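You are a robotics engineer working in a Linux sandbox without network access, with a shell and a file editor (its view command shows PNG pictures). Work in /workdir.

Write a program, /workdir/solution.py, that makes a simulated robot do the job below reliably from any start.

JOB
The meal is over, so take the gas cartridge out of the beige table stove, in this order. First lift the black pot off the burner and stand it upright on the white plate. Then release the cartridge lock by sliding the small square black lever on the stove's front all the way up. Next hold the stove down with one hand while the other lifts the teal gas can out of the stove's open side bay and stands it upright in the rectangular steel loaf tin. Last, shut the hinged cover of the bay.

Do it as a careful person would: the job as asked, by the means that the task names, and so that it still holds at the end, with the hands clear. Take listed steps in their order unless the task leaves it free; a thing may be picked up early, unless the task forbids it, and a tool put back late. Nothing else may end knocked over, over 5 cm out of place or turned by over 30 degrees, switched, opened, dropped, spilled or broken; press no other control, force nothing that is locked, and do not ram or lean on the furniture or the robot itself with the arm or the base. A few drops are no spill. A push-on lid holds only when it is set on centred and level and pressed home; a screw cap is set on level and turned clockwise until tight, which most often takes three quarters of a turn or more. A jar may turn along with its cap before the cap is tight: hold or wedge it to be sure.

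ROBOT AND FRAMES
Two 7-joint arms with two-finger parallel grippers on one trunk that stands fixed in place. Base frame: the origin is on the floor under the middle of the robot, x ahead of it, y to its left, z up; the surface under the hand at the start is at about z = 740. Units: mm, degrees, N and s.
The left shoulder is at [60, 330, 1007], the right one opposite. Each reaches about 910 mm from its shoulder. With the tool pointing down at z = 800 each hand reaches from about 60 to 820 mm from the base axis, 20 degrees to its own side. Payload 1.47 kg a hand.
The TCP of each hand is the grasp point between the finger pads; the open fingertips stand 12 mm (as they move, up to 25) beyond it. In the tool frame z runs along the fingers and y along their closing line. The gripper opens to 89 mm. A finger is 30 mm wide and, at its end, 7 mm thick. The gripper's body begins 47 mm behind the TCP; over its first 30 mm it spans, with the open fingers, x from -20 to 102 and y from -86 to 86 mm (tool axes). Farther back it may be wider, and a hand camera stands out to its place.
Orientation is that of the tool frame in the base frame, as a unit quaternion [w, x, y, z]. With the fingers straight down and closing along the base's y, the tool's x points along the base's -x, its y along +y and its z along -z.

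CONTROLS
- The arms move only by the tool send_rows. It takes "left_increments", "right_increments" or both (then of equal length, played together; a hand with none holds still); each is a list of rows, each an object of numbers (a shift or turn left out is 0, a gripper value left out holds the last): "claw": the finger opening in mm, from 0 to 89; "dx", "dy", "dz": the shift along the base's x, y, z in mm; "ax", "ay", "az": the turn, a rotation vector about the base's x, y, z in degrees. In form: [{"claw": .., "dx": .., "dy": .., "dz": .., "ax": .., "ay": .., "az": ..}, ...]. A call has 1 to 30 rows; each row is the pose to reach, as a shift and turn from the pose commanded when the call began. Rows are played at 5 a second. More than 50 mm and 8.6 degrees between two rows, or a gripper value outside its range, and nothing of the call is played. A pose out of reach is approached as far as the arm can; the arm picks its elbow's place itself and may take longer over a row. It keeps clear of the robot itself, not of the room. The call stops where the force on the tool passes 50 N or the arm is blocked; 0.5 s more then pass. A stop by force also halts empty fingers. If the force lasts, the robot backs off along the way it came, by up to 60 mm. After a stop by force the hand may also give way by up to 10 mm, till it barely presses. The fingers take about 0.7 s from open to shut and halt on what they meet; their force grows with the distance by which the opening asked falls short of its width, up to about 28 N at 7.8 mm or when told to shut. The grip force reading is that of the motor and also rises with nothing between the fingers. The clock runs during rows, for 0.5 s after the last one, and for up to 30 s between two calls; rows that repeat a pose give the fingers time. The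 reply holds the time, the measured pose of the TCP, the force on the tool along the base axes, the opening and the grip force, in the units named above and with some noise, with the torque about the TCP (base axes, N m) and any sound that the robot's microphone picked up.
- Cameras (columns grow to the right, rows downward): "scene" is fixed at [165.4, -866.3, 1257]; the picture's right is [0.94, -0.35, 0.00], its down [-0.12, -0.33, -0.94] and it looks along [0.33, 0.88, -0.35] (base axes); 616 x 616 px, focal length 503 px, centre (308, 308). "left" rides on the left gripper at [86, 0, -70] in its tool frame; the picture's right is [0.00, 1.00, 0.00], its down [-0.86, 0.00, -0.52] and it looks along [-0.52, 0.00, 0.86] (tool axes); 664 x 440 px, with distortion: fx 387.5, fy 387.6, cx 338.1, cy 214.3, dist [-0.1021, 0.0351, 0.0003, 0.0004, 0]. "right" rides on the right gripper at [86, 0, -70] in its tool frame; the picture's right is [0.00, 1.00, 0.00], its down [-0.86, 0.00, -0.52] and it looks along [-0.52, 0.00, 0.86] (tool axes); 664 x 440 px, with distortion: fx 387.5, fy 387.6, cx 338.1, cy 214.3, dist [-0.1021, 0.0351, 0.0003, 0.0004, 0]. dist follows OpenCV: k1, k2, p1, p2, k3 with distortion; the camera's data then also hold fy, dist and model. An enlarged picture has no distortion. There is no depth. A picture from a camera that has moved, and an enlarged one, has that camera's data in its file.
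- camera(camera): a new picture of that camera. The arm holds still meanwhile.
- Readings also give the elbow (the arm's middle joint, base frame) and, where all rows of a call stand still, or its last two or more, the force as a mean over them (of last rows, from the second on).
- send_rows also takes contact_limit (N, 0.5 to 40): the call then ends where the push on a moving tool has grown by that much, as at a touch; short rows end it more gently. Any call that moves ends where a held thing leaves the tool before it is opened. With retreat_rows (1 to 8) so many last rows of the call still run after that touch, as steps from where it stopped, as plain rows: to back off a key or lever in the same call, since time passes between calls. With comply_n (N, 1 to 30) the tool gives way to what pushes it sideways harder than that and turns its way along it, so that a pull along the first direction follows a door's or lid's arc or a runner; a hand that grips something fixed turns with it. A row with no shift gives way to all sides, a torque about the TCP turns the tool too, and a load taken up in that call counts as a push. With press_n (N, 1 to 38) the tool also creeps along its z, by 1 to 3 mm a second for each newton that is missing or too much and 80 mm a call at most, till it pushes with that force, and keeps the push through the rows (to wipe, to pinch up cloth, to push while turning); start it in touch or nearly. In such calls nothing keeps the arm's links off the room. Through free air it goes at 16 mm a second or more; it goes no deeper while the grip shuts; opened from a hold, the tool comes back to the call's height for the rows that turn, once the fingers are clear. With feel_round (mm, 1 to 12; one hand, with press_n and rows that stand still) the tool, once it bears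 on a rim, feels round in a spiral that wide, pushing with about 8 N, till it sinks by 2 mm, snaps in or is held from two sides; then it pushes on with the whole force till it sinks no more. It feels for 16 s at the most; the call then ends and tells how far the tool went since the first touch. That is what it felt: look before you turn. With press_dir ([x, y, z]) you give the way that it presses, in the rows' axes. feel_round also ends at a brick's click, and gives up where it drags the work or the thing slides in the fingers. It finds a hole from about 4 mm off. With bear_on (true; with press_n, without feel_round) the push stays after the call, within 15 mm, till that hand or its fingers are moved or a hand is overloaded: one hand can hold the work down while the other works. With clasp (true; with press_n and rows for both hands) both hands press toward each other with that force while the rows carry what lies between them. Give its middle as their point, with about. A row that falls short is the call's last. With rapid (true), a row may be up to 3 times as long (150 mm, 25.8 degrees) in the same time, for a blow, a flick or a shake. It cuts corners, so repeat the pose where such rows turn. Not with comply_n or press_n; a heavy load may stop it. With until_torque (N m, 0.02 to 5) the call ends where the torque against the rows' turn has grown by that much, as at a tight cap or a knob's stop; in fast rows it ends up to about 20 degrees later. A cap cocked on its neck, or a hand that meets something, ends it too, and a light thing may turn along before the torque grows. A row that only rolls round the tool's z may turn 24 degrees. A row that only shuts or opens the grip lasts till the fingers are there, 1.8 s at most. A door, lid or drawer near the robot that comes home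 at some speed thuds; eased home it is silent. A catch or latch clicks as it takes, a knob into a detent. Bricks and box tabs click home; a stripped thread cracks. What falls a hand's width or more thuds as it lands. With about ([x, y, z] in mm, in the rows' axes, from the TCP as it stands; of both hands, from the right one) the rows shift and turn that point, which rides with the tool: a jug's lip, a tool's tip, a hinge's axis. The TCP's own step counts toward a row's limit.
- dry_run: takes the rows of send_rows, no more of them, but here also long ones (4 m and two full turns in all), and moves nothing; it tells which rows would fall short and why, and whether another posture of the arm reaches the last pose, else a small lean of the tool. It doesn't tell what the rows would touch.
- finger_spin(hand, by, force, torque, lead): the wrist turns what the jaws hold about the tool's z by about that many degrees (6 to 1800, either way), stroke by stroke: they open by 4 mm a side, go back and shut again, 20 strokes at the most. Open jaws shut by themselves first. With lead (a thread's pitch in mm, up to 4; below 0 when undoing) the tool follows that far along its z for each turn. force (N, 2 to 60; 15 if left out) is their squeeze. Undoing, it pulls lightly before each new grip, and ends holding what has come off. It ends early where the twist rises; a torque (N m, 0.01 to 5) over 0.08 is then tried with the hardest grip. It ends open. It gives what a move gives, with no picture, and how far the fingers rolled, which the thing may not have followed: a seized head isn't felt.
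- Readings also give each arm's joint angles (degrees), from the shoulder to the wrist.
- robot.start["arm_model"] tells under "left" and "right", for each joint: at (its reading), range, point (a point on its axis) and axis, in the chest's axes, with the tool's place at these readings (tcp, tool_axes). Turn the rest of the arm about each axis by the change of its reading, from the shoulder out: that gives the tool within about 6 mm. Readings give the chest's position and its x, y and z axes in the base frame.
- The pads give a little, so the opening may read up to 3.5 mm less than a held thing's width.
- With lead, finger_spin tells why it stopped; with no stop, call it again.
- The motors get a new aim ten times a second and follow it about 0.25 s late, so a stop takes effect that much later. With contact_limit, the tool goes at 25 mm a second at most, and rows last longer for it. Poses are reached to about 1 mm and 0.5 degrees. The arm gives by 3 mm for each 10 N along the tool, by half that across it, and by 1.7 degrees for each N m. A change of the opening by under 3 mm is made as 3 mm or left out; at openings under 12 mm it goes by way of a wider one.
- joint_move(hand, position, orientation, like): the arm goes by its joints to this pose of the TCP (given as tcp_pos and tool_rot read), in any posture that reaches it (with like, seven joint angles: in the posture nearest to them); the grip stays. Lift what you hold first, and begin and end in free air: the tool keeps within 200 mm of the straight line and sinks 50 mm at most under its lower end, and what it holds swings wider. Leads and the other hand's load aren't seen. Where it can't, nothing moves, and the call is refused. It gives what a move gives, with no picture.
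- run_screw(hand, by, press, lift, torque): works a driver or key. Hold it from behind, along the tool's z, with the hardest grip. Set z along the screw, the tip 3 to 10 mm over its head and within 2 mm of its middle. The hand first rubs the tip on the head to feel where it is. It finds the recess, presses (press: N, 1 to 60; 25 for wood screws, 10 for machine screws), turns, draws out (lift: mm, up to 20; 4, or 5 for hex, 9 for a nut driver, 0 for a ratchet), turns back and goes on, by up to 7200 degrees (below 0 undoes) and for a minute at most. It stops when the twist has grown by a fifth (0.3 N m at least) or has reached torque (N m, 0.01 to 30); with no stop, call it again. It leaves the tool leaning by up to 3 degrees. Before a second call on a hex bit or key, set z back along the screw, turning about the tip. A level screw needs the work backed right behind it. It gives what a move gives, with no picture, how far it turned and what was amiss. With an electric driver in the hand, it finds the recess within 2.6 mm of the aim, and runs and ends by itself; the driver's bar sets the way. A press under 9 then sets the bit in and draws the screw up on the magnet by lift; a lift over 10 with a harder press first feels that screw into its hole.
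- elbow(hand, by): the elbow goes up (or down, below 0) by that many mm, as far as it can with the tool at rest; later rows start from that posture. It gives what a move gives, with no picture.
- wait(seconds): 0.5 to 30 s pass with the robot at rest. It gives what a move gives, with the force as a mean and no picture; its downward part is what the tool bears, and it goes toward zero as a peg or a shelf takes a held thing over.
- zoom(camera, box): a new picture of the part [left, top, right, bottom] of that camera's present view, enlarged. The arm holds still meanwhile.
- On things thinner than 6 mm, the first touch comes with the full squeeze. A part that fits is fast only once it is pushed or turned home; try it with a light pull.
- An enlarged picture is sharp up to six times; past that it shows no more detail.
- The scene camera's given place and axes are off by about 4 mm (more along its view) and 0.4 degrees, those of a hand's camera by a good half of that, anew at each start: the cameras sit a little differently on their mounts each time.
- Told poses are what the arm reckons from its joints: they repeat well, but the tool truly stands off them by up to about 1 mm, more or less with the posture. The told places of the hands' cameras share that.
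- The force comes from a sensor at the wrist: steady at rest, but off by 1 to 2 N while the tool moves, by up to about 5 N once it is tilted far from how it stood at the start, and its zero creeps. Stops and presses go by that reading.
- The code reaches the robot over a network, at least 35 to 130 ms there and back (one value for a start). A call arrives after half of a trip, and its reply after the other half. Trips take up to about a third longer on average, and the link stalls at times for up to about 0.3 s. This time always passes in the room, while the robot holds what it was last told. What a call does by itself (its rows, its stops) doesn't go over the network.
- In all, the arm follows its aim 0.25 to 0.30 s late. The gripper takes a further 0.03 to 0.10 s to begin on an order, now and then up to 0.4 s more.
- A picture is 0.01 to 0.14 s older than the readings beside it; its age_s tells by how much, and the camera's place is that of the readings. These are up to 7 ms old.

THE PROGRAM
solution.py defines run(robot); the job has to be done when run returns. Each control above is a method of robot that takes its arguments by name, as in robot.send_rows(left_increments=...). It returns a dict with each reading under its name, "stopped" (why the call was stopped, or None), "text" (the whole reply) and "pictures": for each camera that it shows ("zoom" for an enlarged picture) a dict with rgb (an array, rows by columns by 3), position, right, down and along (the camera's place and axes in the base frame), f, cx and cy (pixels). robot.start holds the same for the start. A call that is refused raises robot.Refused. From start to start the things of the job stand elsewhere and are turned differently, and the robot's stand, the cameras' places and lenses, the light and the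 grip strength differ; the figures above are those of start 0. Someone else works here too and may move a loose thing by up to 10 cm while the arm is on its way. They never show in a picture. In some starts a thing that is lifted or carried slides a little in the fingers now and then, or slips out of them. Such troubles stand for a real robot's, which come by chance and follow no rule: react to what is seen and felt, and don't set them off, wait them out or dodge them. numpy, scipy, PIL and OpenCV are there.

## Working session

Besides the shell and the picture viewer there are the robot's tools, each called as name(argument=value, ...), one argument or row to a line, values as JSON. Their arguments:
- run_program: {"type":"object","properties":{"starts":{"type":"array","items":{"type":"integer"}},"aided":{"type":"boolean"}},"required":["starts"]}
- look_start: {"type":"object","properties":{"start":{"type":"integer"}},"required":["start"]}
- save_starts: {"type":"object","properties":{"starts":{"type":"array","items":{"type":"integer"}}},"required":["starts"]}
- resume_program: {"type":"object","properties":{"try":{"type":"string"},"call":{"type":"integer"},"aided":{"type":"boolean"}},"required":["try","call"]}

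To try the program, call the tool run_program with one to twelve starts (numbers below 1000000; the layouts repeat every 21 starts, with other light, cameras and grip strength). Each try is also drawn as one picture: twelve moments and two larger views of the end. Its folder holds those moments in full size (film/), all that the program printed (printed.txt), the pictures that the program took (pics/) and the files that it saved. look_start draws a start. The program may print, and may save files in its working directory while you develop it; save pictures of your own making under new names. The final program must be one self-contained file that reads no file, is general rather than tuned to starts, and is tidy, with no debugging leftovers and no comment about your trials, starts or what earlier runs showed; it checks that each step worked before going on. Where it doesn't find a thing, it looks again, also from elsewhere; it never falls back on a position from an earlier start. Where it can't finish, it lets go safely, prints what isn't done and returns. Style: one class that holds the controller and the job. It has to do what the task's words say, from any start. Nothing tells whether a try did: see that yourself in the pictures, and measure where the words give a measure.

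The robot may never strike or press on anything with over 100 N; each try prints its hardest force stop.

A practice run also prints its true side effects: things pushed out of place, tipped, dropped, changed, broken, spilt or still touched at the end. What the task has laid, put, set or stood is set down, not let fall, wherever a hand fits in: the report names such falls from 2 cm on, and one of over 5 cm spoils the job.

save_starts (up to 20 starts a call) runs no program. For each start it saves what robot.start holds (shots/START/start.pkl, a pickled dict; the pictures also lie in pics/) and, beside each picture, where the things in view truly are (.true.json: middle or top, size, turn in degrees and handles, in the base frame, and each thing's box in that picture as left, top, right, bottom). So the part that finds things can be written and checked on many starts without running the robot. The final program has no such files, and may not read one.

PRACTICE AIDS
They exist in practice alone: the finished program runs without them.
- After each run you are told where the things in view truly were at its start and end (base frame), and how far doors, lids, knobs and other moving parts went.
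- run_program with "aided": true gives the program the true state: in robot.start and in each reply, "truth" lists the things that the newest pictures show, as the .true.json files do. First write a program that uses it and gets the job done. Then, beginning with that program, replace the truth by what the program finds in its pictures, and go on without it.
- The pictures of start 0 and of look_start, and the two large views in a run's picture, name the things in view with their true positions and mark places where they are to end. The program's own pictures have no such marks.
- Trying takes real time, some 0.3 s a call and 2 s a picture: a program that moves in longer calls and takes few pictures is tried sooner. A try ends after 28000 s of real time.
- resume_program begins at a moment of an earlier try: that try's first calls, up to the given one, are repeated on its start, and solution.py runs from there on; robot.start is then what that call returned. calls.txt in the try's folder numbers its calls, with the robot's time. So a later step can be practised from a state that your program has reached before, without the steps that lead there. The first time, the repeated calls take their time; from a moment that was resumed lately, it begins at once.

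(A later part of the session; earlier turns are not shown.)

run_program(
  starts=[100,101,102,103,104,105,106,107,108,109,110,111],
)

```text
start 100: the program ran to its end; ended at 187 s after 129 calls; force stops 0; side effects: none; picture: runs/011_start100/film.png
truly, at the start (base frame, mm): earthenware pot middle [431.0, 52.0, 887.0], turned 86.0 degrees; lunch plate middle [872.0, 153.0, 751.0], turned 89.0 degrees; gas can lock lever middle [283.0, -30.0, 774.0], slid to 25.0 (shut 0.0, open 25.0); table gas stove middle [428.0, 7.0, 794.0], turned -94.0 degrees; butane can middle [421.0, -109.0, 844.0], turned 86.0 degrees; steel loaf tin middle [755.0, -92.0, 770.0], turned 152.0 degrees; gas can cover middle [417.0, -171.0, 870.0], turned to 110.0 degrees (shut 0.0, open 110.0); gas can claw middle [364.0, -92.0, 818.0], slid to 50.0 (shut 0.0, open 50.0); rice bowl middle [380.0, 300.0, 768.0], turned 90.0 degrees; table gas stove knob knob middle [279.0, -97.0, 783.0], turned to 0.0 degrees (shut 0.0, open 150.0); spoon middle [399.0, 400.0, 743.0], turned 8.0 degrees; chilli middle [409.0, -361.0, 752.0], turned 102.0 degrees; chilli middle [440.0, -363.0, 752.0], turned 98.0 degrees; bamboo basket middle [455.0, -370.0, 758.0], turned 90.0 degrees; chopstick middle [400.0, 440.0, 741.0], turned 8.0 degrees; chilli middle [470.0, -365.0, 752.0], turned 94.0 degrees
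truly, at the end (base frame, mm): earthenware pot middle [870.0, 151.0, 787.0], turned 117.0 degrees; lunch plate middle [871.0, 154.0, 751.0], turned 89.0 degrees; gas can lock lever middle [283.0, -30.0, 799.0], slid to 0.1 (shut 0.0, open 25.0); table gas stove middle [428.0, 7.0, 794.0], turned -94.0 degrees; butane can middle [755.0, -91.0, 836.0], turned 127.0 degrees; steel loaf tin middle [755.0, -92.0, 770.0], turned 152.0 degrees; gas can cover middle [422.0, -108.0, 824.0], turned to -0.0 degrees (shut 0.0, open 110.0); rice bowl middle [380.0, 300.0, 768.0], turned 90.0 degrees; chilli middle [409.0, -361.0, 752.0], turned 102.0 degrees; chilli middle [440.0, -363.0, 752.0], turned 98.0 degrees; bamboo basket middle [455.0, -370.0, 758.0], turned 90.0 degrees; chilli middle [470.0, -365.0, 752.0], turned 94.0 degrees; chilli middle [500.0, -366.0, 752.0], turned 90.0 degrees; spoon middle [399.0, 400.0, 743.0], turned 8.0 degrees; gas can claw middle [368.0, -43.0, 818.0], slid to 0.2 (shut 0.0, open 50.0); gas regulator pin middle [315.0, -101.0, 784.0], slid to 0.0 (shut 0.0, open 2.0)
truly, parts that move: gas can lock lever slides from 0 (shut) to 25 (open) mm: 25 at the start, -0 to 25 on the way, 0.1 at the end; gas can cover turns from 0 (shut) to 110 (open) degrees: 110 at the start, -0 to 110 on the way, -0 at the end; gas can claw slides from 0 (shut) to 50 (open) mm: 50 at the start, 0 to 50 on the way, 0.2 at the end; table gas stove knob knob turns from 0 (shut) to 150 (open) degrees: 0 at the start, 0 to 0 on the way, 0 at the end; gas regulator pin slides from 0 (shut) to 2 (open) mm: 0 at the start, 0 to 0 on the way, 0 at the end
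The pot is on the plate, the gas can is in the tin and the cover is shut.

start 101: the program ran to its end; ended at 178 s after 129 calls; force stops 0; side effects: none; picture: runs/011_start101/film.png
truly, at the start (base frame, mm): earthenware pot middle [450.0, 145.0, 887.0], turned 90.0 degrees; lunch plate middle [764.0, 109.0, 751.0], turned -11.0 degrees; gas can lock lever middle [308.0, 53.0, 774.0], slid to 25.0 (shut 0.0, open 25.0); table gas stove middle [450.0, 100.0, 794.0], turned -90.0 degrees; butane can middle [452.0, -17.0, 844.0], turned 90.0 degrees; steel loaf tin middle [818.0, -141.0, 770.0], turned -128.0 degrees; gas can cover middle [453.0, -78.0, 870.0], turned to 110.0 degrees (shut 0.0, open 110.0); rice bowl middle [430.0, 350.0, 768.0], turned 90.0 degrees; gas can claw middle [394.0, -4.0, 818.0], slid to 50.0 (shut 0.0, open 50.0); table gas stove knob knob middle [309.0, -15.0, 783.0], turned to 0.0 degrees (shut 0.0, open 150.0); spoon middle [449.0, 450.0, 743.0], turned 8.0 degrees; chopstick middle [450.0, 490.0, 741.0], turned 8.0 degrees; chilli middle [459.0, -311.0, 752.0], turned 102.0 degrees; chopstick middle [450.0, 506.0, 741.0], turned 8.0 degrees; chilli middle [490.0, -313.0, 752.0], turned 98.0 degrees; bamboo basket middle [505.0, -320.0, 758.0], turned 90.0 degrees
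truly, at the end (base frame, mm): earthenware pot middle [764.0, 107.0, 787.0], turned 112.0 degrees; lunch plate middle [764.0, 109.0, 751.0], turned -11.0 degrees; gas can lock lever middle [309.0, 52.0, 799.0], slid to 0.1 (shut 0.0, open 25.0); table gas stove middle [450.0, 100.0, 794.0], turned -90.0 degrees; butane can middle [819.0, -141.0, 836.0], turned 122.0 degrees; steel loaf tin middle [818.0, -141.0, 770.0], turned -128.0 degrees; gas can cover middle [453.0, -16.0, 824.0], turned to -0.0 degrees (shut 0.0, open 110.0); rice bowl middle [430.0, 350.0, 768.0], turned 90.0 degrees; chilli middle [459.0, -311.0, 752.0], turned 102.0 degrees; chilli middle [490.0, -313.0, 752.0], turned 98.0 degrees; bamboo basket middle [505.0, -320.0, 758.0], turned 90.0 degrees; chilli middle [520.0, -315.0, 752.0], turned 94.0 degrees; gas can claw middle [394.0, 46.0, 818.0], slid to 0.2 (shut 0.0, open 50.0); chilli middle [550.0, -316.0, 752.0], turned 90.0 degrees; spoon middle [449.0, 450.0, 743.0], turned 8.0 degrees; chopstick middle [450.0, 490.0, 741.0], turned 8.0 degrees
truly, parts that move: gas can lock lever slides from 0 (shut) to 25 (open) mm: 25 at the start, 0 to 25 on the way, 0.1 at the end; gas can cover turns from 0 (shut) to 110 (open) degrees: 110 at the start, -0 to 110 on the way, -0 at the end; gas can claw slides from 0 (shut) to 50 (open) mm: 50 at the start, 0 to 50 on the way, 0.2 at the end; table gas stove knob knob turns from 0 (shut) to 150 (open) degrees: 0 at the start, 0 to 0 on the way, 0 at the end; gas regulator pin slides from 0 (shut) to 2 (open) mm: 0 at the start, 0 to 0 on the way, 0 at the end
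The pot is on the plate, the gas can is in the tin and the cover is shut.

start 102: the program ran to its end; ended at 185 s after 130 calls; force stops 0; side effects: none; picture: runs/011_start102/film.png
truly, at the start (base frame, mm): earthenware pot middle [500.0, 95.0, 887.0], turned 90.0 degrees; lunch plate middle [751.0, 123.0, 751.0], turned 84.0 degrees; gas can lock lever middle [358.0, 3.0, 774.0], slid to 25.0 (shut 0.0, open 25.0); table gas stove middle [500.0, 50.0, 794.0], turned -90.0 degrees; butane can middle [502.0, -67.0, 844.0], turned 90.0 degrees; steel loaf tin middle [783.0, -146.0, 770.0], turned 148.0 degrees; gas can cover middle [503.0, -128.0, 870.0], turned to 110.0 degrees (shut 0.0, open 110.0); gas can claw middle [444.0, -54.0, 818.0], slid to 50.0 (shut 0.0, open 50.0); table gas stove knob knob middle [359.0, -65.0, 783.0], turned to 0.0 degrees (shut 0.0, open 150.0); rice bowl middle [480.0, 300.0, 768.0], turned 90.0 degrees
truly, at the end (base frame, mm): earthenware pot middle [750.0, 121.0, 787.0], turned 113.0 degrees; lunch plate middle [751.0, 123.0, 751.0], turned 83.0 degrees; gas can lock lever middle [359.0, 2.0, 799.0], slid to 0.1 (shut 0.0, open 25.0); table gas stove middle [500.0, 50.0, 794.0], turned -90.0 degrees; butane can middle [783.0, -145.0, 836.0], turned 122.0 degrees; steel loaf tin middle [783.0, -146.0, 770.0], turned 148.0 degrees; gas can cover middle [503.0, -66.0, 824.0], turned to -0.0 degrees (shut 0.0, open 110.0); rice bowl middle [480.0, 300.0, 768.0], turned 90.0 degrees; chilli middle [509.0, -361.0, 752.0], turned 102.0 degrees; chilli middle [540.0, -363.0, 752.0], turned 98.0 degrees; bamboo basket middle [555.0, -370.0, 758.0], turned 90.0 degrees; gas regulator pin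 middle [396.0, -67.0, 784.0], slid to 0.0 (shut 0.0, open 2.0); table gas stove knob knob middle [359.0, -65.0, 783.0], turned to 0.0 degrees (shut 0.0, open 150.0); chilli middle [570.0, -365.0, 752.0], turned 94.0 degrees; chopstick middle [500.0, 440.0, 741.0], turned 8.0 degrees; spoon middle [499.0, 400.0, 743.0], turned 8.0 degrees
truly, parts that move: gas can lock lever slides from 0 (shut) to 25 (open) mm: 25 at the start, -0 to 25 on the way, 0.1 at the end; gas can cover turns from 0 (shut) to 110 (open) degrees: 110 at the start, -0 to 110 on the way, -0 at the end; gas can claw slides from 0 (shut) to 50 (open) mm: 50 at the start, -0 to 50 on the way, 0.2 at the end; table gas stove knob knob turns from 0 (shut) to 150 (open) degrees: 0 at the start, 0 to 0 on the way, 0 at the end; gas regulator pin slides from 0 (shut) to 2 (open) mm: 0 at the start, 0 to 0 on the way, 0 at the end
The pot is on the plate, the gas can is in the tin and the cover is shut.

start 103: the program ran to its end; ended at 179 s after 128 calls; force stops 0; side effects: none; picture: runs/011_start103/film.png
truly, at the start (base frame, mm): earthenware pot middle [446.0, 77.0, 887.0], turned 88.0 degrees; lunch plate middle [720.0, 86.0, 751.0], turned 111.0 degrees; gas can lock lever middle [301.0, -10.0, 774.0], slid to 25.0 (shut 0.0, open 25.0); table gas stove middle [444.0, 32.0, 794.0], turned -92.0 degrees; butane can middle [441.0, -84.0, 844.0], turned 88.0 degrees; steel loaf tin middle [757.0, -151.0, 770.0], turned 23.0 degrees; gas can cover middle [440.0, -146.0, 870.0], turned to 110.0 degrees (shut 0.0, open 110.0); gas can claw middle [384.0, -69.0, 818.0], slid to 50.0 (shut 0.0, open 50.0); gas regulator pin middle [335.0, -80.0, 784.0], slid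 to 0.0 (shut 0.0, open 2.0); table gas stove knob knob middle [299.0, -77.0, 783.0], turned to 0.0 degrees (shut 0.0, open 150.0); chilli middle [459.0, -360.0, 752.0], turned 102.0 degrees; chilli middle [490.0, -362.0, 752.0], turned 98.0 degrees; bamboo basket middle [505.0, -370.0, 758.0], turned 90.0 degrees; chilli middle [520.0, -364.0, 752.0], turned 94.0 degrees; chilli middle [550.0, -366.0, 752.0], turned 90.0 degrees; rice bowl middle [430.0, 300.0, 768.0], turned 90.0 degrees
truly, at the end (base frame, mm): earthenware pot middle [718.0, 84.0, 787.0], turned 109.0 degrees; lunch plate middle [719.0, 86.0, 751.0], turned 111.0 degrees; gas can lock lever middle [301.0, -10.0, 799.0], slid to 0.1 (shut 0.0, open 25.0); table gas stove middle [444.0, 32.0, 794.0], turned -92.0 degrees; butane can middle [757.0, -149.0, 836.0], turned 123.0 degrees; steel loaf tin middle [757.0, -151.0, 770.0], turned 23.0 degrees; gas can cover middle [442.0, -83.0, 824.0], turned to -0.0 degrees (shut 0.0, open 110.0); rice bowl middle [430.0, 300.0, 768.0], turned 90.0 degrees; chilli middle [459.0, -360.0, 752.0], turned 102.0 degrees; chilli middle [490.0, -362.0, 752.0], turned 98.0 degrees; bamboo basket middle [505.0, -370.0, 758.0], turned 90.0 degrees; chilli middle [520.0, -364.0, 752.0], turned 94.0 degrees; spoon middle [449.0, 400.0, 743.0], turned 8.0 degrees; chopstick middle [450.0, 440.0, 741.0], turned 8.0 degrees; chilli middle [550.0, -366.0, 752.0], turned 90.0 degrees; gas regulator pin middle [335.0, -80.0, 784.0], slid to 0.0 (shut 0.0, open 2.0)
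truly, parts that move: gas can lock lever slides from 0 (shut) to 25 (open) mm: 25 at the start, 0 to 25 on the way, 0.1 at the end; gas can cover turns from 0 (shut) to 110 (open) degrees: 110 at the start, -0 to 110 on the way, -0 at the end; gas can claw slides from 0 (shut) to 50 (open) mm: 50 at the start, 0 to 50 on the way, 0.2 at the end; gas regulator pin slides from 0 (shut) to 2 (open) mm: 0 at the start, 0 to 0 on the way, 0 at the end; table gas stove knob knob turns from 0 (shut) to 150 (open) degrees: 0 at the start, 0 to 0 on the way, 0 at the end
The pot is on the plate, the gas can is in the tin and the cover is shut.

start 104: the program ran to its end; ended at 181 s after 127 calls; force stops 0; side effects: none; picture: runs/011_start104/film.png
truly, at the start (base frame, mm): earthenware pot middle [410.0, 24.0, 887.0], turned 93.0 degrees; lunch plate middle [810.0, -11.0, 751.0], turned 178.0 degrees; gas can lock lever middle [275.0, -77.0, 774.0], slid to 25.0 (shut 0.0, open 25.0); table gas stove middle [413.0, -21.0, 794.0], turned -87.0 degrees; butane can middle [422.0, -137.0, 844.0], turned 93.0 degrees; steel loaf tin middle [838.0, -234.0, 770.0], turned -156.0 degrees; gas can cover middle [426.0, -198.0, 870.0], turned to 110.0 degrees (shut 0.0, open 110.0); gas can claw middle [363.0, -128.0, 818.0], slid to 50.0 (shut 0.0, open 50.0); gas regulator pin middle [316.0, -143.0, 784.0], slid to 0.0 (shut 0.0, open 2.0); table gas stove knob knob middle [279.0, -144.0, 783.0], turned to 0.0 degrees (shut 0.0, open 150.0); rice bowl middle [380.0, 250.0, 768.0], turned 90.0 degrees; chilli middle [409.0, -410.0, 752.0], turned 102.0 degrees; chilli middle [440.0, -412.0, 752.0], turned 98.0 degrees; bamboo basket middle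 [455.0, -420.0, 758.0], turned 90.0 degrees; chilli middle [470.0, -414.0, 752.0], turned 94.0 degrees; chilli middle [500.0, -416.0, 752.0], turned 90.0 degrees
truly, at the end (base frame, mm): earthenware pot middle [809.0, -12.0, 787.0], turned 105.0 degrees; lunch plate middle [810.0, -11.0, 751.0], turned 178.0 degrees; gas can lock lever middle [275.0, -77.0, 799.0], slid to 0.3 (shut 0.0, open 25.0); table gas stove middle [413.0, -21.0, 794.0], turned -86.0 degrees; butane can middle [838.0, -233.0, 836.0], turned 116.0 degrees; steel loaf tin middle [838.0, -234.0, 770.0], turned -156.0 degrees; gas can cover middle [423.0, -136.0, 824.0], turned to -0.0 degrees (shut 0.0, open 110.0); rice bowl middle [380.0, 250.0, 768.0], turned 90.0 degrees; gas can claw middle [360.0, -79.0, 818.0], slid to 0.6 (shut 0.0, open 50.0); gas regulator pin middle [316.0, -144.0, 784.0], slid to 0.0 (shut 0.0, open 2.0); spoon middle [399.0, 350.0, 743.0], turned 8.0 degrees; chopstick middle [400.0, 390.0, 741.0], turned 8.0 degrees; chilli middle [409.0, -410.0, 752.0], turned 102.0 degrees; table gas stove knob knob middle [279.0, -145.0, 783.0], turned to 0.0 degrees (shut 0.0, open 150.0); chilli middle [440.0, -412.0, 752.0], turned 98.0 degrees; bamboo basket middle [455.0, -420.0, 758.0], turned 90.0 degrees
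truly, parts that move: gas can lock lever slides from 0 (shut) to 25 (open) mm: 25 at the start, 0.2 to 25 on the way, 0.3 at the end; gas can cover turns from 0 (shut) to 110 (open) degrees: 110 at the start, -0 to 110 on the way, -0 at the end; gas can claw slides from 0 (shut) to 50 (open) mm: 50 at the start, 0.5 to 50 on the way, 0.6 at the end; gas regulator pin slides from 0 (shut) to 2 (open) mm: 0 at the start, 0 to 0 on the way, 0 at the end; table gas stove knob knob turns from 0 (shut) to 150 (open) degrees: 0 at the start, 0 to 0 on the way, 0 at the end
The pot is on the plate, the gas can is in the tin and the cover is shut.

start 105: the program ran to its end; ended at 184 s after 128 calls; force stops 0; side effects: none; picture: runs/011_start105/film.png
truly, at the start (base frame, mm): earthenware pot middle [450.0, 95.0, 887.0], turned 90.0 degrees; lunch plate middle [817.0, -47.0, 751.0], turned 83.0 degrees; gas can lock lever middle [308.0, 3.0, 774.0], slid to 25.0 (shut 0.0, open 25.0); table gas stove middle [450.0, 50.0, 794.0], turned -90.0 degrees; butane can middle [452.0, -66.0, 844.0], turned 90.0 degrees; steel loaf tin middle [768.0, -244.0, 770.0], turned 2.0 degrees; gas can cover middle [453.0, -128.0, 870.0], turned to 110.0 degrees (shut 0.0, open 110.0); gas can claw middle [394.0, -54.0, 818.0], slid to 50.0 (shut 0.0, open 50.0); rice bowl middle [430.0, 300.0, 768.0], turned 90.0 degrees; chilli middle [459.0, -360.0, 752.0], turned 102.0 degrees; table gas stove knob knob middle [309.0, -65.0, 783.0], turned to 0.0 degrees (shut 0.0, open 150.0); chilli middle [490.0, -362.0, 752.0], turned 98.0 degrees; bamboo basket middle [505.0, -370.0, 758.0], turned 90.0 degrees; chilli middle [520.0, -364.0, 752.0], turned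 94.0 degrees; chilli middle [550.0, -366.0, 752.0], turned 90.0 degrees
truly, at the end (base frame, mm): earthenware pot middle [816.0, -48.0, 787.0], turned 103.0 degrees; lunch plate middle [816.0, -47.0, 751.0], turned 83.0 degrees; gas can lock lever middle [309.0, 2.0, 799.0], slid to 0.1 (shut 0.0, open 25.0); table gas stove middle [450.0, 50.0, 794.0], turned -90.0 degrees; butane can middle [768.0, -244.0, 836.0], turned 115.0 degrees; steel loaf tin middle [768.0, -244.0, 770.0], turned 2.0 degrees; gas can cover middle [453.0, -66.0, 824.0], turned to -0.0 degrees (shut 0.0, open 110.0); rice bowl middle [430.0, 300.0, 768.0], turned 90.0 degrees; chilli middle [459.0, -360.0, 752.0], turned 102.0 degrees; chilli middle [490.0, -362.0, 752.0], turned 98.0 degrees; bamboo basket middle [505.0, -370.0, 758.0], turned 90.0 degrees; chilli middle [520.0, -364.0, 752.0], turned 94.0 degrees; spoon middle [449.0, 400.0, 743.0], turned 8.0 degrees; chopstick middle [450.0, 440.0, 741.0], turned 8.0 degrees; chilli middle [550.0, -366.0, 752.0], turned 90.0 degrees; chopstick middle [450.0, 456.0, 741.0], turned 8.0 degrees
truly, parts that move: gas can lock lever slides from 0 (shut) to 25 (open) mm: 25 at the start, 0 to 25 on the way, 0.1 at the end; gas can cover turns from 0 (shut) to 110 (open) degrees: 110 at the start, -0 to 110 on the way, -0 at the end; gas can claw slides from 0 (shut) to 50 (open) mm: 50 at the start, 0 to 50 on the way, 0.2 at the end; table gas stove knob knob turns from 0 (shut) to 150 (open) degrees: 0 at the start, 0 to 0 on the way, 0 at the end; gas regulator pin slides from 0 (shut) to 2 (open) mm: 0 at the start, 0 to 0 on the way, 0 at the end
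The pot is on the plate, the gas can is in the tin and the cover is shut.

start 106: the program ran to its end; ended at 187 s after 130 calls; force stops 0; side effects: none; picture: runs/011_start106/film.png
truly, at the start (base frame, mm): earthenware pot middle [400.0, 145.0, 887.0], turned 90.0 degrees; lunch plate middle [764.0, 134.0, 751.0], turned 166.0 degrees; gas can lock lever middle [258.0, 53.0, 774.0], slid to 25.0 (shut 0.0, open 25.0); table gas stove middle [400.0, 100.0, 794.0], turned -90.0 degrees; butane can middle [402.0, -16.0, 844.0], turned 90.0 degrees; steel loaf tin middle [764.0, -155.0, 770.0], turned -79.0 degrees; gas can cover middle [403.0, -78.0, 870.0], turned to 110.0 degrees (shut 0.0, open 110.0); gas can claw middle [344.0, -4.0, 818.0], slid to 50.0 (shut 0.0, open 50.0); bamboo basket middle [455.0, -320.0, 758.0], turned 90.0 degrees; chilli middle [409.0, -310.0, 752.0], turned 102.0 degrees; chilli middle [440.0, -312.0, 752.0], turned 98.0 degrees; chilli middle [470.0, -314.0, 752.0], turned 94.0 degrees; chilli middle [500.0, -316.0, 752.0], turned 90.0 degrees; table gas stove knob knob middle [259.0, -15.0, 783.0], turned to 0.0 degrees (shut 0.0, open 150.0); rice bowl middle [380.0, 350.0, 768.0], turned 90.0 degrees
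truly, at the end (base frame, mm): earthenware pot middle [763.0, 132.0, 787.0], turned 114.0 degrees; lunch plate middle [764.0, 134.0, 751.0], turned 166.0 degrees; gas can lock lever middle [258.0, 52.0, 799.0], slid to 0.1 (shut 0.0, open 25.0); table gas stove middle [400.0, 100.0, 794.0], turned -90.0 degrees; butane can middle [764.0, -155.0, 836.0], turned 122.0 degrees; steel loaf tin middle [764.0, -155.0, 770.0], turned -79.0 degrees; gas can cover middle [403.0, -16.0, 824.0], turned to -0.0 degrees (shut 0.0, open 110.0); rice bowl middle [380.0, 350.0, 768.0], turned 90.0 degrees; chilli middle [409.0, -310.0, 752.0], turned 102.0 degrees; chilli middle [440.0, -312.0, 752.0], turned 98.0 degrees; bamboo basket middle [455.0, -320.0, 758.0], turned 90.0 degrees; chilli middle [470.0, -314.0, 752.0], turned 94.0 degrees; chilli middle [500.0, -316.0, 752.0], turned 90.0 degrees; gas can claw middle [344.0, 46.0, 818.0], slid to 0.3 (shut 0.0, open 50.0); spoon middle [399.0, 450.0, 743.0], turned 8.0 degrees; chopstick middle [400.0, 490.0, 741.0], turned 8.0 degrees
truly, parts that move: gas can lock lever slides from 0 (shut) to 25 (open) mm: 25 at the start, 0 to 25 on the way, 0.1 at the end; gas can cover turns from 0 (shut) to 110 (open) degrees: 110 at the start, -0 to 110 on the way, -0 at the end; gas can claw slides from 0 (shut) to 50 (open) mm: 50 at the start, 0 to 50 on the way, 0.3 at the end; table gas stove knob knob turns from 0 (shut) to 150 (open) degrees: 0 at the start, 0 to 0 on the way, 0 at the end; gas regulator pin slides from 0 (shut) to 2 (open) mm: 0 at the start, 0 to 0 on the way, -0 at the end
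The pot is on the plate, the gas can is in the tin and the cover is shut.

start 107: the program ran to its end; ended at 179 s after 128 calls; force stops 0; side effects: none; picture: runs/011_start107/film.png
truly, at the start (base frame, mm): earthenware pot middle [377.0, 62.0, 887.0], turned 98.0 degrees; lunch plate middle [865.0, 219.0, 751.0], turned 51.0 degrees; gas can lock lever middle [249.0, -49.0, 774.0], slid to 25.0 (shut 0.0, open 25.0); table gas stove middle [383.0, 17.0, 794.0], turned -82.0 degrees; butane can middle [400.0, -98.0, 844.0], turned 98.0 degrees; steel loaf tin middle [645.0, 48.0, 770.0], turned -93.0 degrees; gas can cover middle [409.0, -159.0, 870.0], turned to 110.0 degrees (shut 0.0, open 110.0); gas can claw middle [341.0, -93.0, 818.0], slid to 50.0 (shut 0.0, open 50.0); gas regulator pin middle [295.0, -112.0, 784.0], slid to 0.0 (shut 0.0, open 2.0); table gas stove knob knob middle [258.0, -116.0, 783.0], turned to 0.0 degrees (shut 0.0, open 150.0); chilli middle [409.0, -311.0, 752.0], turned 102.0 degrees; chilli middle [440.0, -313.0, 752.0], turned 98.0 degrees; bamboo basket middle [455.0, -320.0, 758.0], turned 90.0 degrees; chilli middle [470.0, -315.0, 752.0], turned 94.0 degrees; chilli middle [500.0, -316.0, 752.0], turned 90.0 degrees; rice bowl middle [380.0, 350.0, 768.0], turned 90.0 degrees
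truly, at the end (base frame, mm): earthenware pot middle [864.0, 217.0, 787.0], turned 122.0 degrees; lunch plate middle [865.0, 219.0, 751.0], turned 51.0 degrees; gas can lock lever middle [249.0, -49.0, 799.0], slid to 0.3 (shut 0.0, open 25.0); table gas stove middle [383.0, 17.0, 794.0], turned -82.0 degrees; butane can middle [646.0, 48.0, 836.0], turned 141.0 degrees; steel loaf tin middle [645.0, 48.0, 770.0], turned -93.0 degrees; gas can cover middle [401.0, -97.0, 824.0], turned to -0.0 degrees (shut 0.0, open 110.0); rice bowl middle [380.0, 350.0, 768.0], turned 90.0 degrees; chilli middle [409.0, -311.0, 752.0], turned 102.0 degrees; chilli middle [440.0, -313.0, 752.0], turned 98.0 degrees; bamboo basket middle [455.0, -320.0, 758.0], turned 90.0 degrees; chilli middle [470.0, -315.0, 752.0], turned 94.0 degrees; chilli middle [500.0, -316.0, 752.0], turned 90.0 degrees; gas regulator pin middle [295.0, -113.0, 784.0], slid to 0.0 (shut 0.0, open 2.0); gas can claw middle [335.0, -45.0, 818.0], slid to 0.7 (shut 0.0, open 50.0); table gas stove knob knob middle [259.0, -116.0, 783.0], turned to 0.0 degrees (shut 0.0, open 150.0)
truly, parts that move: gas can lock lever slides from 0 (shut) to 25 (open) mm: 25 at the start, 0.2 to 25 on the way, 0.3 at the end; gas can cover turns from 0 (shut) to 110 (open) degrees: 110 at the start, -0 to 110 on the way, -0 at the end; gas can claw slides from 0 (shut) to 50 (open) mm: 50 at the start, 0.5 to 50 on the way, 0.7 at the end; gas regulator pin slides from 0 (shut) to 2 (open) mm: 0 at the start, 0 to 0 on the way, 0 at the end; table gas stove knob knob turns from 0 (shut) to 150 (open) degrees: 0 at the start, 0 to 0 on the way, 0 at the end
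The pot is on the plate, the gas can is in the tin and the cover is shut.

start 108: the program ran to its end; ended at 185 s after 129 calls; force stops 0; side effects: none; picture: runs/011_start108/film.png
truly, at the start (base frame, mm): earthenware pot middle [432.0, 50.0, 887.0], turned 97.0 degrees; lunch plate middle [757.0, 133.0, 751.0], turned -69.0 degrees; gas can lock lever middle [302.0, -59.0, 774.0], slid to 25.0 (shut 0.0, open 25.0); table gas stove middle [437.0, 5.0, 794.0], turned -83.0 degrees; butane can middle [453.0, -110.0, 844.0], turned 97.0 degrees; steel loaf tin middle [835.0, -169.0, 770.0], turned -102.0 degrees; gas can cover middle [461.0, -171.0, 870.0], turned to 110.0 degrees (shut 0.0, open 110.0); gas can claw middle [394.0, -104.0, 818.0], slid to 50.0 (shut 0.0, open 50.0); table gas stove knob knob middle [310.0, -126.0, 783.0], turned to 0.0 degrees (shut 0.0, open 150.0); chilli middle [459.0, -310.0, 752.0], turned 102.0 degrees; chilli middle [490.0, -312.0, 752.0], turned 98.0 degrees; bamboo basket middle [505.0, -320.0, 758.0], turned 90.0 degrees; chilli middle [520.0, -314.0, 752.0], turned 94.0 degrees; chilli middle [550.0, -316.0, 752.0], turned 90.0 degrees
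truly, at the end (base frame, mm): earthenware pot middle [756.0, 131.0, 787.0], turned 114.0 degrees; lunch plate middle [756.0, 134.0, 751.0], turned -69.0 degrees; gas can lock lever middle [302.0, -59.0, 799.0], slid to 0.1 (shut 0.0, open 25.0); table gas stove middle [437.0, 5.0, 794.0], turned -83.0 degrees; butane can middle [836.0, -169.0, 836.0], turned 120.0 degrees; steel loaf tin middle [835.0, -169.0, 770.0], turned -102.0 degrees; gas can cover middle [453.0, -109.0, 824.0], turned to -0.0 degrees (shut 0.0, open 110.0); rice bowl middle [430.0, 350.0, 768.0], turned 90.0 degrees; chilli middle [459.0, -310.0, 752.0], turned 102.0 degrees; chilli middle [490.0, -312.0, 752.0], turned 98.0 degrees; gas regulator pin middle [347.0, -123.0, 784.0], slid to 0.0 (shut 0.0, open 2.0); bamboo basket middle [505.0, -320.0, 758.0], turned 90.0 degrees; chilli middle [520.0, -314.0, 752.0], turned 94.0 degrees; gas can claw middle [388.0, -55.0, 818.0], slid to 0.2 (shut 0.0, open 50.0); table gas stove knob knob middle [311.0, -126.0, 783.0], turned to 0.0 degrees (shut 0.0, open 150.0); chilli middle [550.0, -316.0, 752.0], turned 90.0 degrees
truly, parts that move: gas can lock lever slides from 0 (shut) to 25 (open) mm: 25 at the start, 0 to 25 on the way, 0.1 at the end; gas can cover turns from 0 (shut) to 110 (open) degrees: 110 at the start, -0 to 110 on the way, -0 at the end; gas can claw slides from 0 (shut) to 50 (open) mm: 50 at the start, 0 to 50 on the way, 0.2 at the end; table gas stove knob knob turns from 0 (shut) to 150 (open) degrees: 0 at the start, 0 to 0 on the way, 0 at the end; gas regulator pin slides from 0 (shut) to 2 (open) mm: 0 at the start, 0 to 0 on the way, 0 at the end
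The pot is on the plate, the gas can is in the tin and the cover is shut.

start 109: the program ran to its end; ended at 181 s after 127 calls; force stops 0; side effects: none; picture: runs/011_start109/film.png
truly, at the start (base frame, mm): earthenware pot middle [402.0, 134.0, 887.0], turned 88.0 degrees; lunch plate middle [859.0, 222.0, 751.0], turned 148.0 degrees; gas can lock lever middle [258.0, 46.0, 774.0], slid to 25.0 (shut 0.0, open 25.0); table gas stove middle [401.0, 89.0, 794.0], turned -92.0 degrees; butane can middle [399.0, -27.0, 844.0], turned 88.0 degrees; steel loaf tin middle [770.0, -143.0, 770.0], turned 165.0 degrees; gas can cover middle [398.0, -89.0, 870.0], turned to 110.0 degrees (shut 0.0, open 110.0); gas can claw middle [342.0, -13.0, 818.0], slid to 50.0 (shut 0.0, open 50.0); chilli middle [459.0, -260.0, 752.0], turned 102.0 degrees; chilli middle [490.0, -262.0, 752.0], turned 98.0 degrees; bamboo basket middle [505.0, -270.0, 758.0], turned 90.0 degrees; chilli middle [520.0, -264.0, 752.0], turned 94.0 degrees; chilli middle [550.0, -266.0, 752.0], turned 90.0 degrees; table gas stove knob knob middle [256.0, -21.0, 783.0], turned to 0.0 degrees (shut 0.0, open 150.0); rice bowl middle [430.0, 400.0, 768.0], turned 90.0 degrees
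truly, at the end (base frame, mm): earthenware pot middle [857.0, 219.0, 787.0], turned 122.0 degrees; lunch plate middle [858.0, 222.0, 751.0], turned 148.0 degrees; gas can lock lever middle [258.0, 46.0, 799.0], slid to 0.1 (shut 0.0, open 25.0); table gas stove middle [401.0, 89.0, 794.0], turned -92.0 degrees; butane can middle [770.0, -144.0, 836.0], turned 123.0 degrees; steel loaf tin middle [770.0, -143.0, 770.0], turned 165.0 degrees; gas can cover middle [400.0, -26.0, 824.0], turned to -0.0 degrees (shut 0.0, open 110.0); rice bowl middle [430.0, 400.0, 768.0], turned 90.0 degrees; chilli middle [459.0, -260.0, 752.0], turned 102.0 degrees; chilli middle [490.0, -262.0, 752.0], turned 98.0 degrees; bamboo basket middle [505.0, -270.0, 758.0], turned 90.0 degrees; chilli middle [520.0, -264.0, 752.0], turned 94.0 degrees; chilli middle [550.0, -266.0, 752.0], turned 90.0 degrees; gas can claw middle [343.0, 37.0, 818.0], slid to 0.2 (shut 0.0, open 50.0); spoon middle [449.0, 500.0, 743.0], turned 8.0 degrees; gas regulator pin middle [293.0, -24.0, 784.0], slid to 0.0 (shut 0.0, open 2.0)
truly, parts that move: gas can lock lever slides from 0 (shut) to 25 (open) mm: 25 at the start, 0 to 25 on the way, 0.1 at the end; gas can cover turns from 0 (shut) to 110 (open) degrees: 110 at the start, -0 to 110 on the way, -0 at the end; gas can claw slides from 0 (shut) to 50 (open) mm: 50 at the start, 0 to 50 on the way, 0.2 at the end; table gas stove knob knob turns from 0 (shut) to 150 (open) degrees: 0 at the start, 0 to 0 on the way, 0 at the end; gas regulator pin slides from 0 (shut) to 2 (open) mm: 0 at the start, 0 to 0 on the way, 0 at the end
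The pot is on the plate, the gas can is in the tin and the cover is shut.

start 110: the program ran to its end; ended at 180 s after 128 calls; force stops 0; side effects: none; picture: runs/011_start110/film.png
truly, at the start (base frame, mm): earthenware pot middle [400.0, 45.0, 887.0], turned 90.0 degrees; lunch plate middle [796.0, 51.0, 751.0], turned 32.0 degrees; gas can lock lever middle [258.0, -47.0, 774.0], slid to 25.0 (shut 0.0, open 25.0); table gas stove middle [400.0, 0.0, 794.0], turned -90.0 degrees; butane can middle [402.0, -117.0, 844.0], turned 90.0 degrees; steel loaf tin middle [842.0, -254.0, 770.0], turned -24.0 degrees; gas can cover middle [403.0, -178.0, 870.0], turned to 110.0 degrees (shut 0.0, open 110.0); gas can claw middle [344.0, -104.0, 818.0], slid to 50.0 (shut 0.0, open 50.0); rice bowl middle [380.0, 250.0, 768.0], turned 90.0 degrees; table gas stove knob knob middle [259.0, -115.0, 783.0], turned to 0.0 degrees (shut 0.0, open 150.0); spoon middle [399.0, 350.0, 743.0], turned 8.0 degrees; chopstick middle [400.0, 390.0, 741.0], turned 8.0 degrees; chopstick middle [400.0, 406.0, 741.0], turned 8.0 degrees
truly, at the end (base frame, mm): earthenware pot middle [795.0, 49.0, 787.0], turned 109.0 degrees; lunch plate middle [795.0, 51.0, 751.0], turned 32.0 degrees; gas can lock lever middle [258.0, -48.0, 799.0], slid to 0.1 (shut 0.0, open 25.0); table gas stove middle [400.0, 0.0, 794.0], turned -90.0 degrees; butane can middle [843.0, -255.0, 836.0], turned 114.0 degrees; steel loaf tin middle [842.0, -254.0, 770.0], turned -24.0 degrees; gas can cover middle [403.0, -116.0, 824.0], turned to -0.0 degrees (shut 0.0, open 110.0); rice bowl middle [380.0, 250.0, 768.0], turned 90.0 degrees; spoon middle [399.0, 350.0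, 743.0], turned 8.0 degrees; chilli middle [409.0, -411.0, 752.0], turned 102.0 degrees; chopstick middle [400.0, 390.0, 741.0], turned 8.0 degrees; chilli middle [440.0, -413.0, 752.0], turned 98.0 degrees; bamboo basket middle [455.0, -420.0, 758.0], turned 90.0 degrees; chopstick middle [400.0, 406.0, 741.0], turned 8.0 degrees; gas can claw middle [344.0, -54.0, 818.0], slid to 0.2 (shut 0.0, open 50.0); chilli middle [470.0, -415.0, 752.0], turned 94.0 degrees
truly, parts that move: gas can lock lever slides from 0 (shut) to 25 (open) mm: 25 at the start, 0 to 25 on the way, 0.1 at the end; gas can cover turns from 0 (shut) to 110 (open) degrees: 110 at the start, -0 to 110 on the way, -0 at the end; gas can claw slides from 0 (shut) to 50 (open) mm: 50 at the start, 0 to 50 on the way, 0.2 at the end; table gas stove knob knob turns from 0 (shut) to 150 (open) degrees: 0 at the start, 0 to 0 on the way, 0 at the end; gas regulator pin slides from 0 (shut) to 2 (open) mm: 0 at the start, 0 to 0 on the way, 0 at the end
The pot is on the plate, the gas can is in the tin and the cover is shut.

start 111: the program ran to its end; ended at 181 s after 129 calls; force stops 0; side effects: none; picture: runs/011_start111/film.png
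truly, at the start (base frame, mm): earthenware pot middle [400.0, 95.0, 887.0], turned 90.0 degrees; lunch plate middle [875.0, 164.0, 751.0], turned -8.0 degrees; gas can lock lever middle [258.0, 3.0, 774.0], slid to 25.0 (shut 0.0, open 25.0); table gas stove middle [400.0, 50.0, 794.0], turned -90.0 degrees; butane can middle [402.0, -66.0, 844.0], turned 90.0 degrees; steel loaf tin middle [762.0, -277.0, 770.0], turned 80.0 degrees; gas can cover middle [403.0, -128.0, 870.0], turned to 110.0 degrees (shut 0.0, open 110.0); gas can claw middle [344.0, -54.0, 818.0], slid to 50.0 (shut 0.0, open 50.0); rice bowl middle [380.0, 300.0, 768.0], turned 90.0 degrees; table gas stove knob knob middle [259.0, -65.0, 783.0], turned to 0.0 degrees (shut 0.0, open 150.0); spoon middle [399.0, 400.0, 743.0], turned 8.0 degrees; chilli middle [409.0, -360.0, 752.0], turned 102.0 degrees; chilli middle [440.0, -362.0, 752.0], turned 98.0 degrees; bamboo basket middle [455.0, -370.0, 758.0], turned 90.0 degrees; chopstick middle [400.0, 440.0, 741.0], turned 8.0 degrees; chilli middle [470.0, -364.0, 752.0], turned 94.0 degrees
truly, at the end (base frame, mm): earthenware pot middle [874.0, 163.0, 787.0], turned 119.0 degrees; lunch plate middle [874.0, 164.0, 751.0], turned -8.0 degrees; gas can lock lever middle [259.0, 2.0, 799.0], slid to 0.1 (shut 0.0, open 25.0); table gas stove middle [400.0, 50.0, 794.0], turned -90.0 degrees; butane can middle [763.0, -277.0, 836.0], turned 112.0 degrees; steel loaf tin middle [762.0, -277.0, 770.0], turned 80.0 degrees; gas can cover middle [403.0, -65.0, 824.0], turned to -0.0 degrees (shut 0.0, open 110.0); rice bowl middle [380.0, 300.0, 768.0], turned 90.0 degrees; chilli middle [409.0, -360.0, 752.0], turned 102.0 degrees; chilli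 middle [440.0, -362.0, 752.0], turned 98.0 degrees; bamboo basket middle [455.0, -370.0, 758.0], turned 90.0 degrees; chilli middle [470.0, -364.0, 752.0], turned 94.0 degrees; chilli middle [500.0, -366.0, 752.0], turned 90.0 degrees; spoon middle [399.0, 400.0, 743.0], turned 8.0 degrees; chopstick middle [400.0, 440.0, 741.0], turned 8.0 degrees; chopstick middle [400.0, 456.0, 741.0], turned 8.0 degrees
truly, parts that move: gas can lock lever slides from 0 (shut) to 25 (open) mm: 25 at the start, 0 to 25 on the way, 0.1 at the end; gas can cover turns from 0 (shut) to 110 (open) degrees: 110 at the start, -0 to 110 on the way, -0 at the end; gas can claw slides from 0 (shut) to 50 (open) mm: 50 at the start, -0 to 50 on the way, 0.2 at the end; table gas stove knob knob turns from 0 (shut) to 150 (open) degrees: 0 at the start, 0 to 0 on the way, 0 at the end; gas regulator pin slides from 0 (shut) to 2 (open) mm: 0 at the start, 0 to 0 on the way, 0 at the end
The pot is on the plate, the gas can is in the tin and the cover is shut.
```

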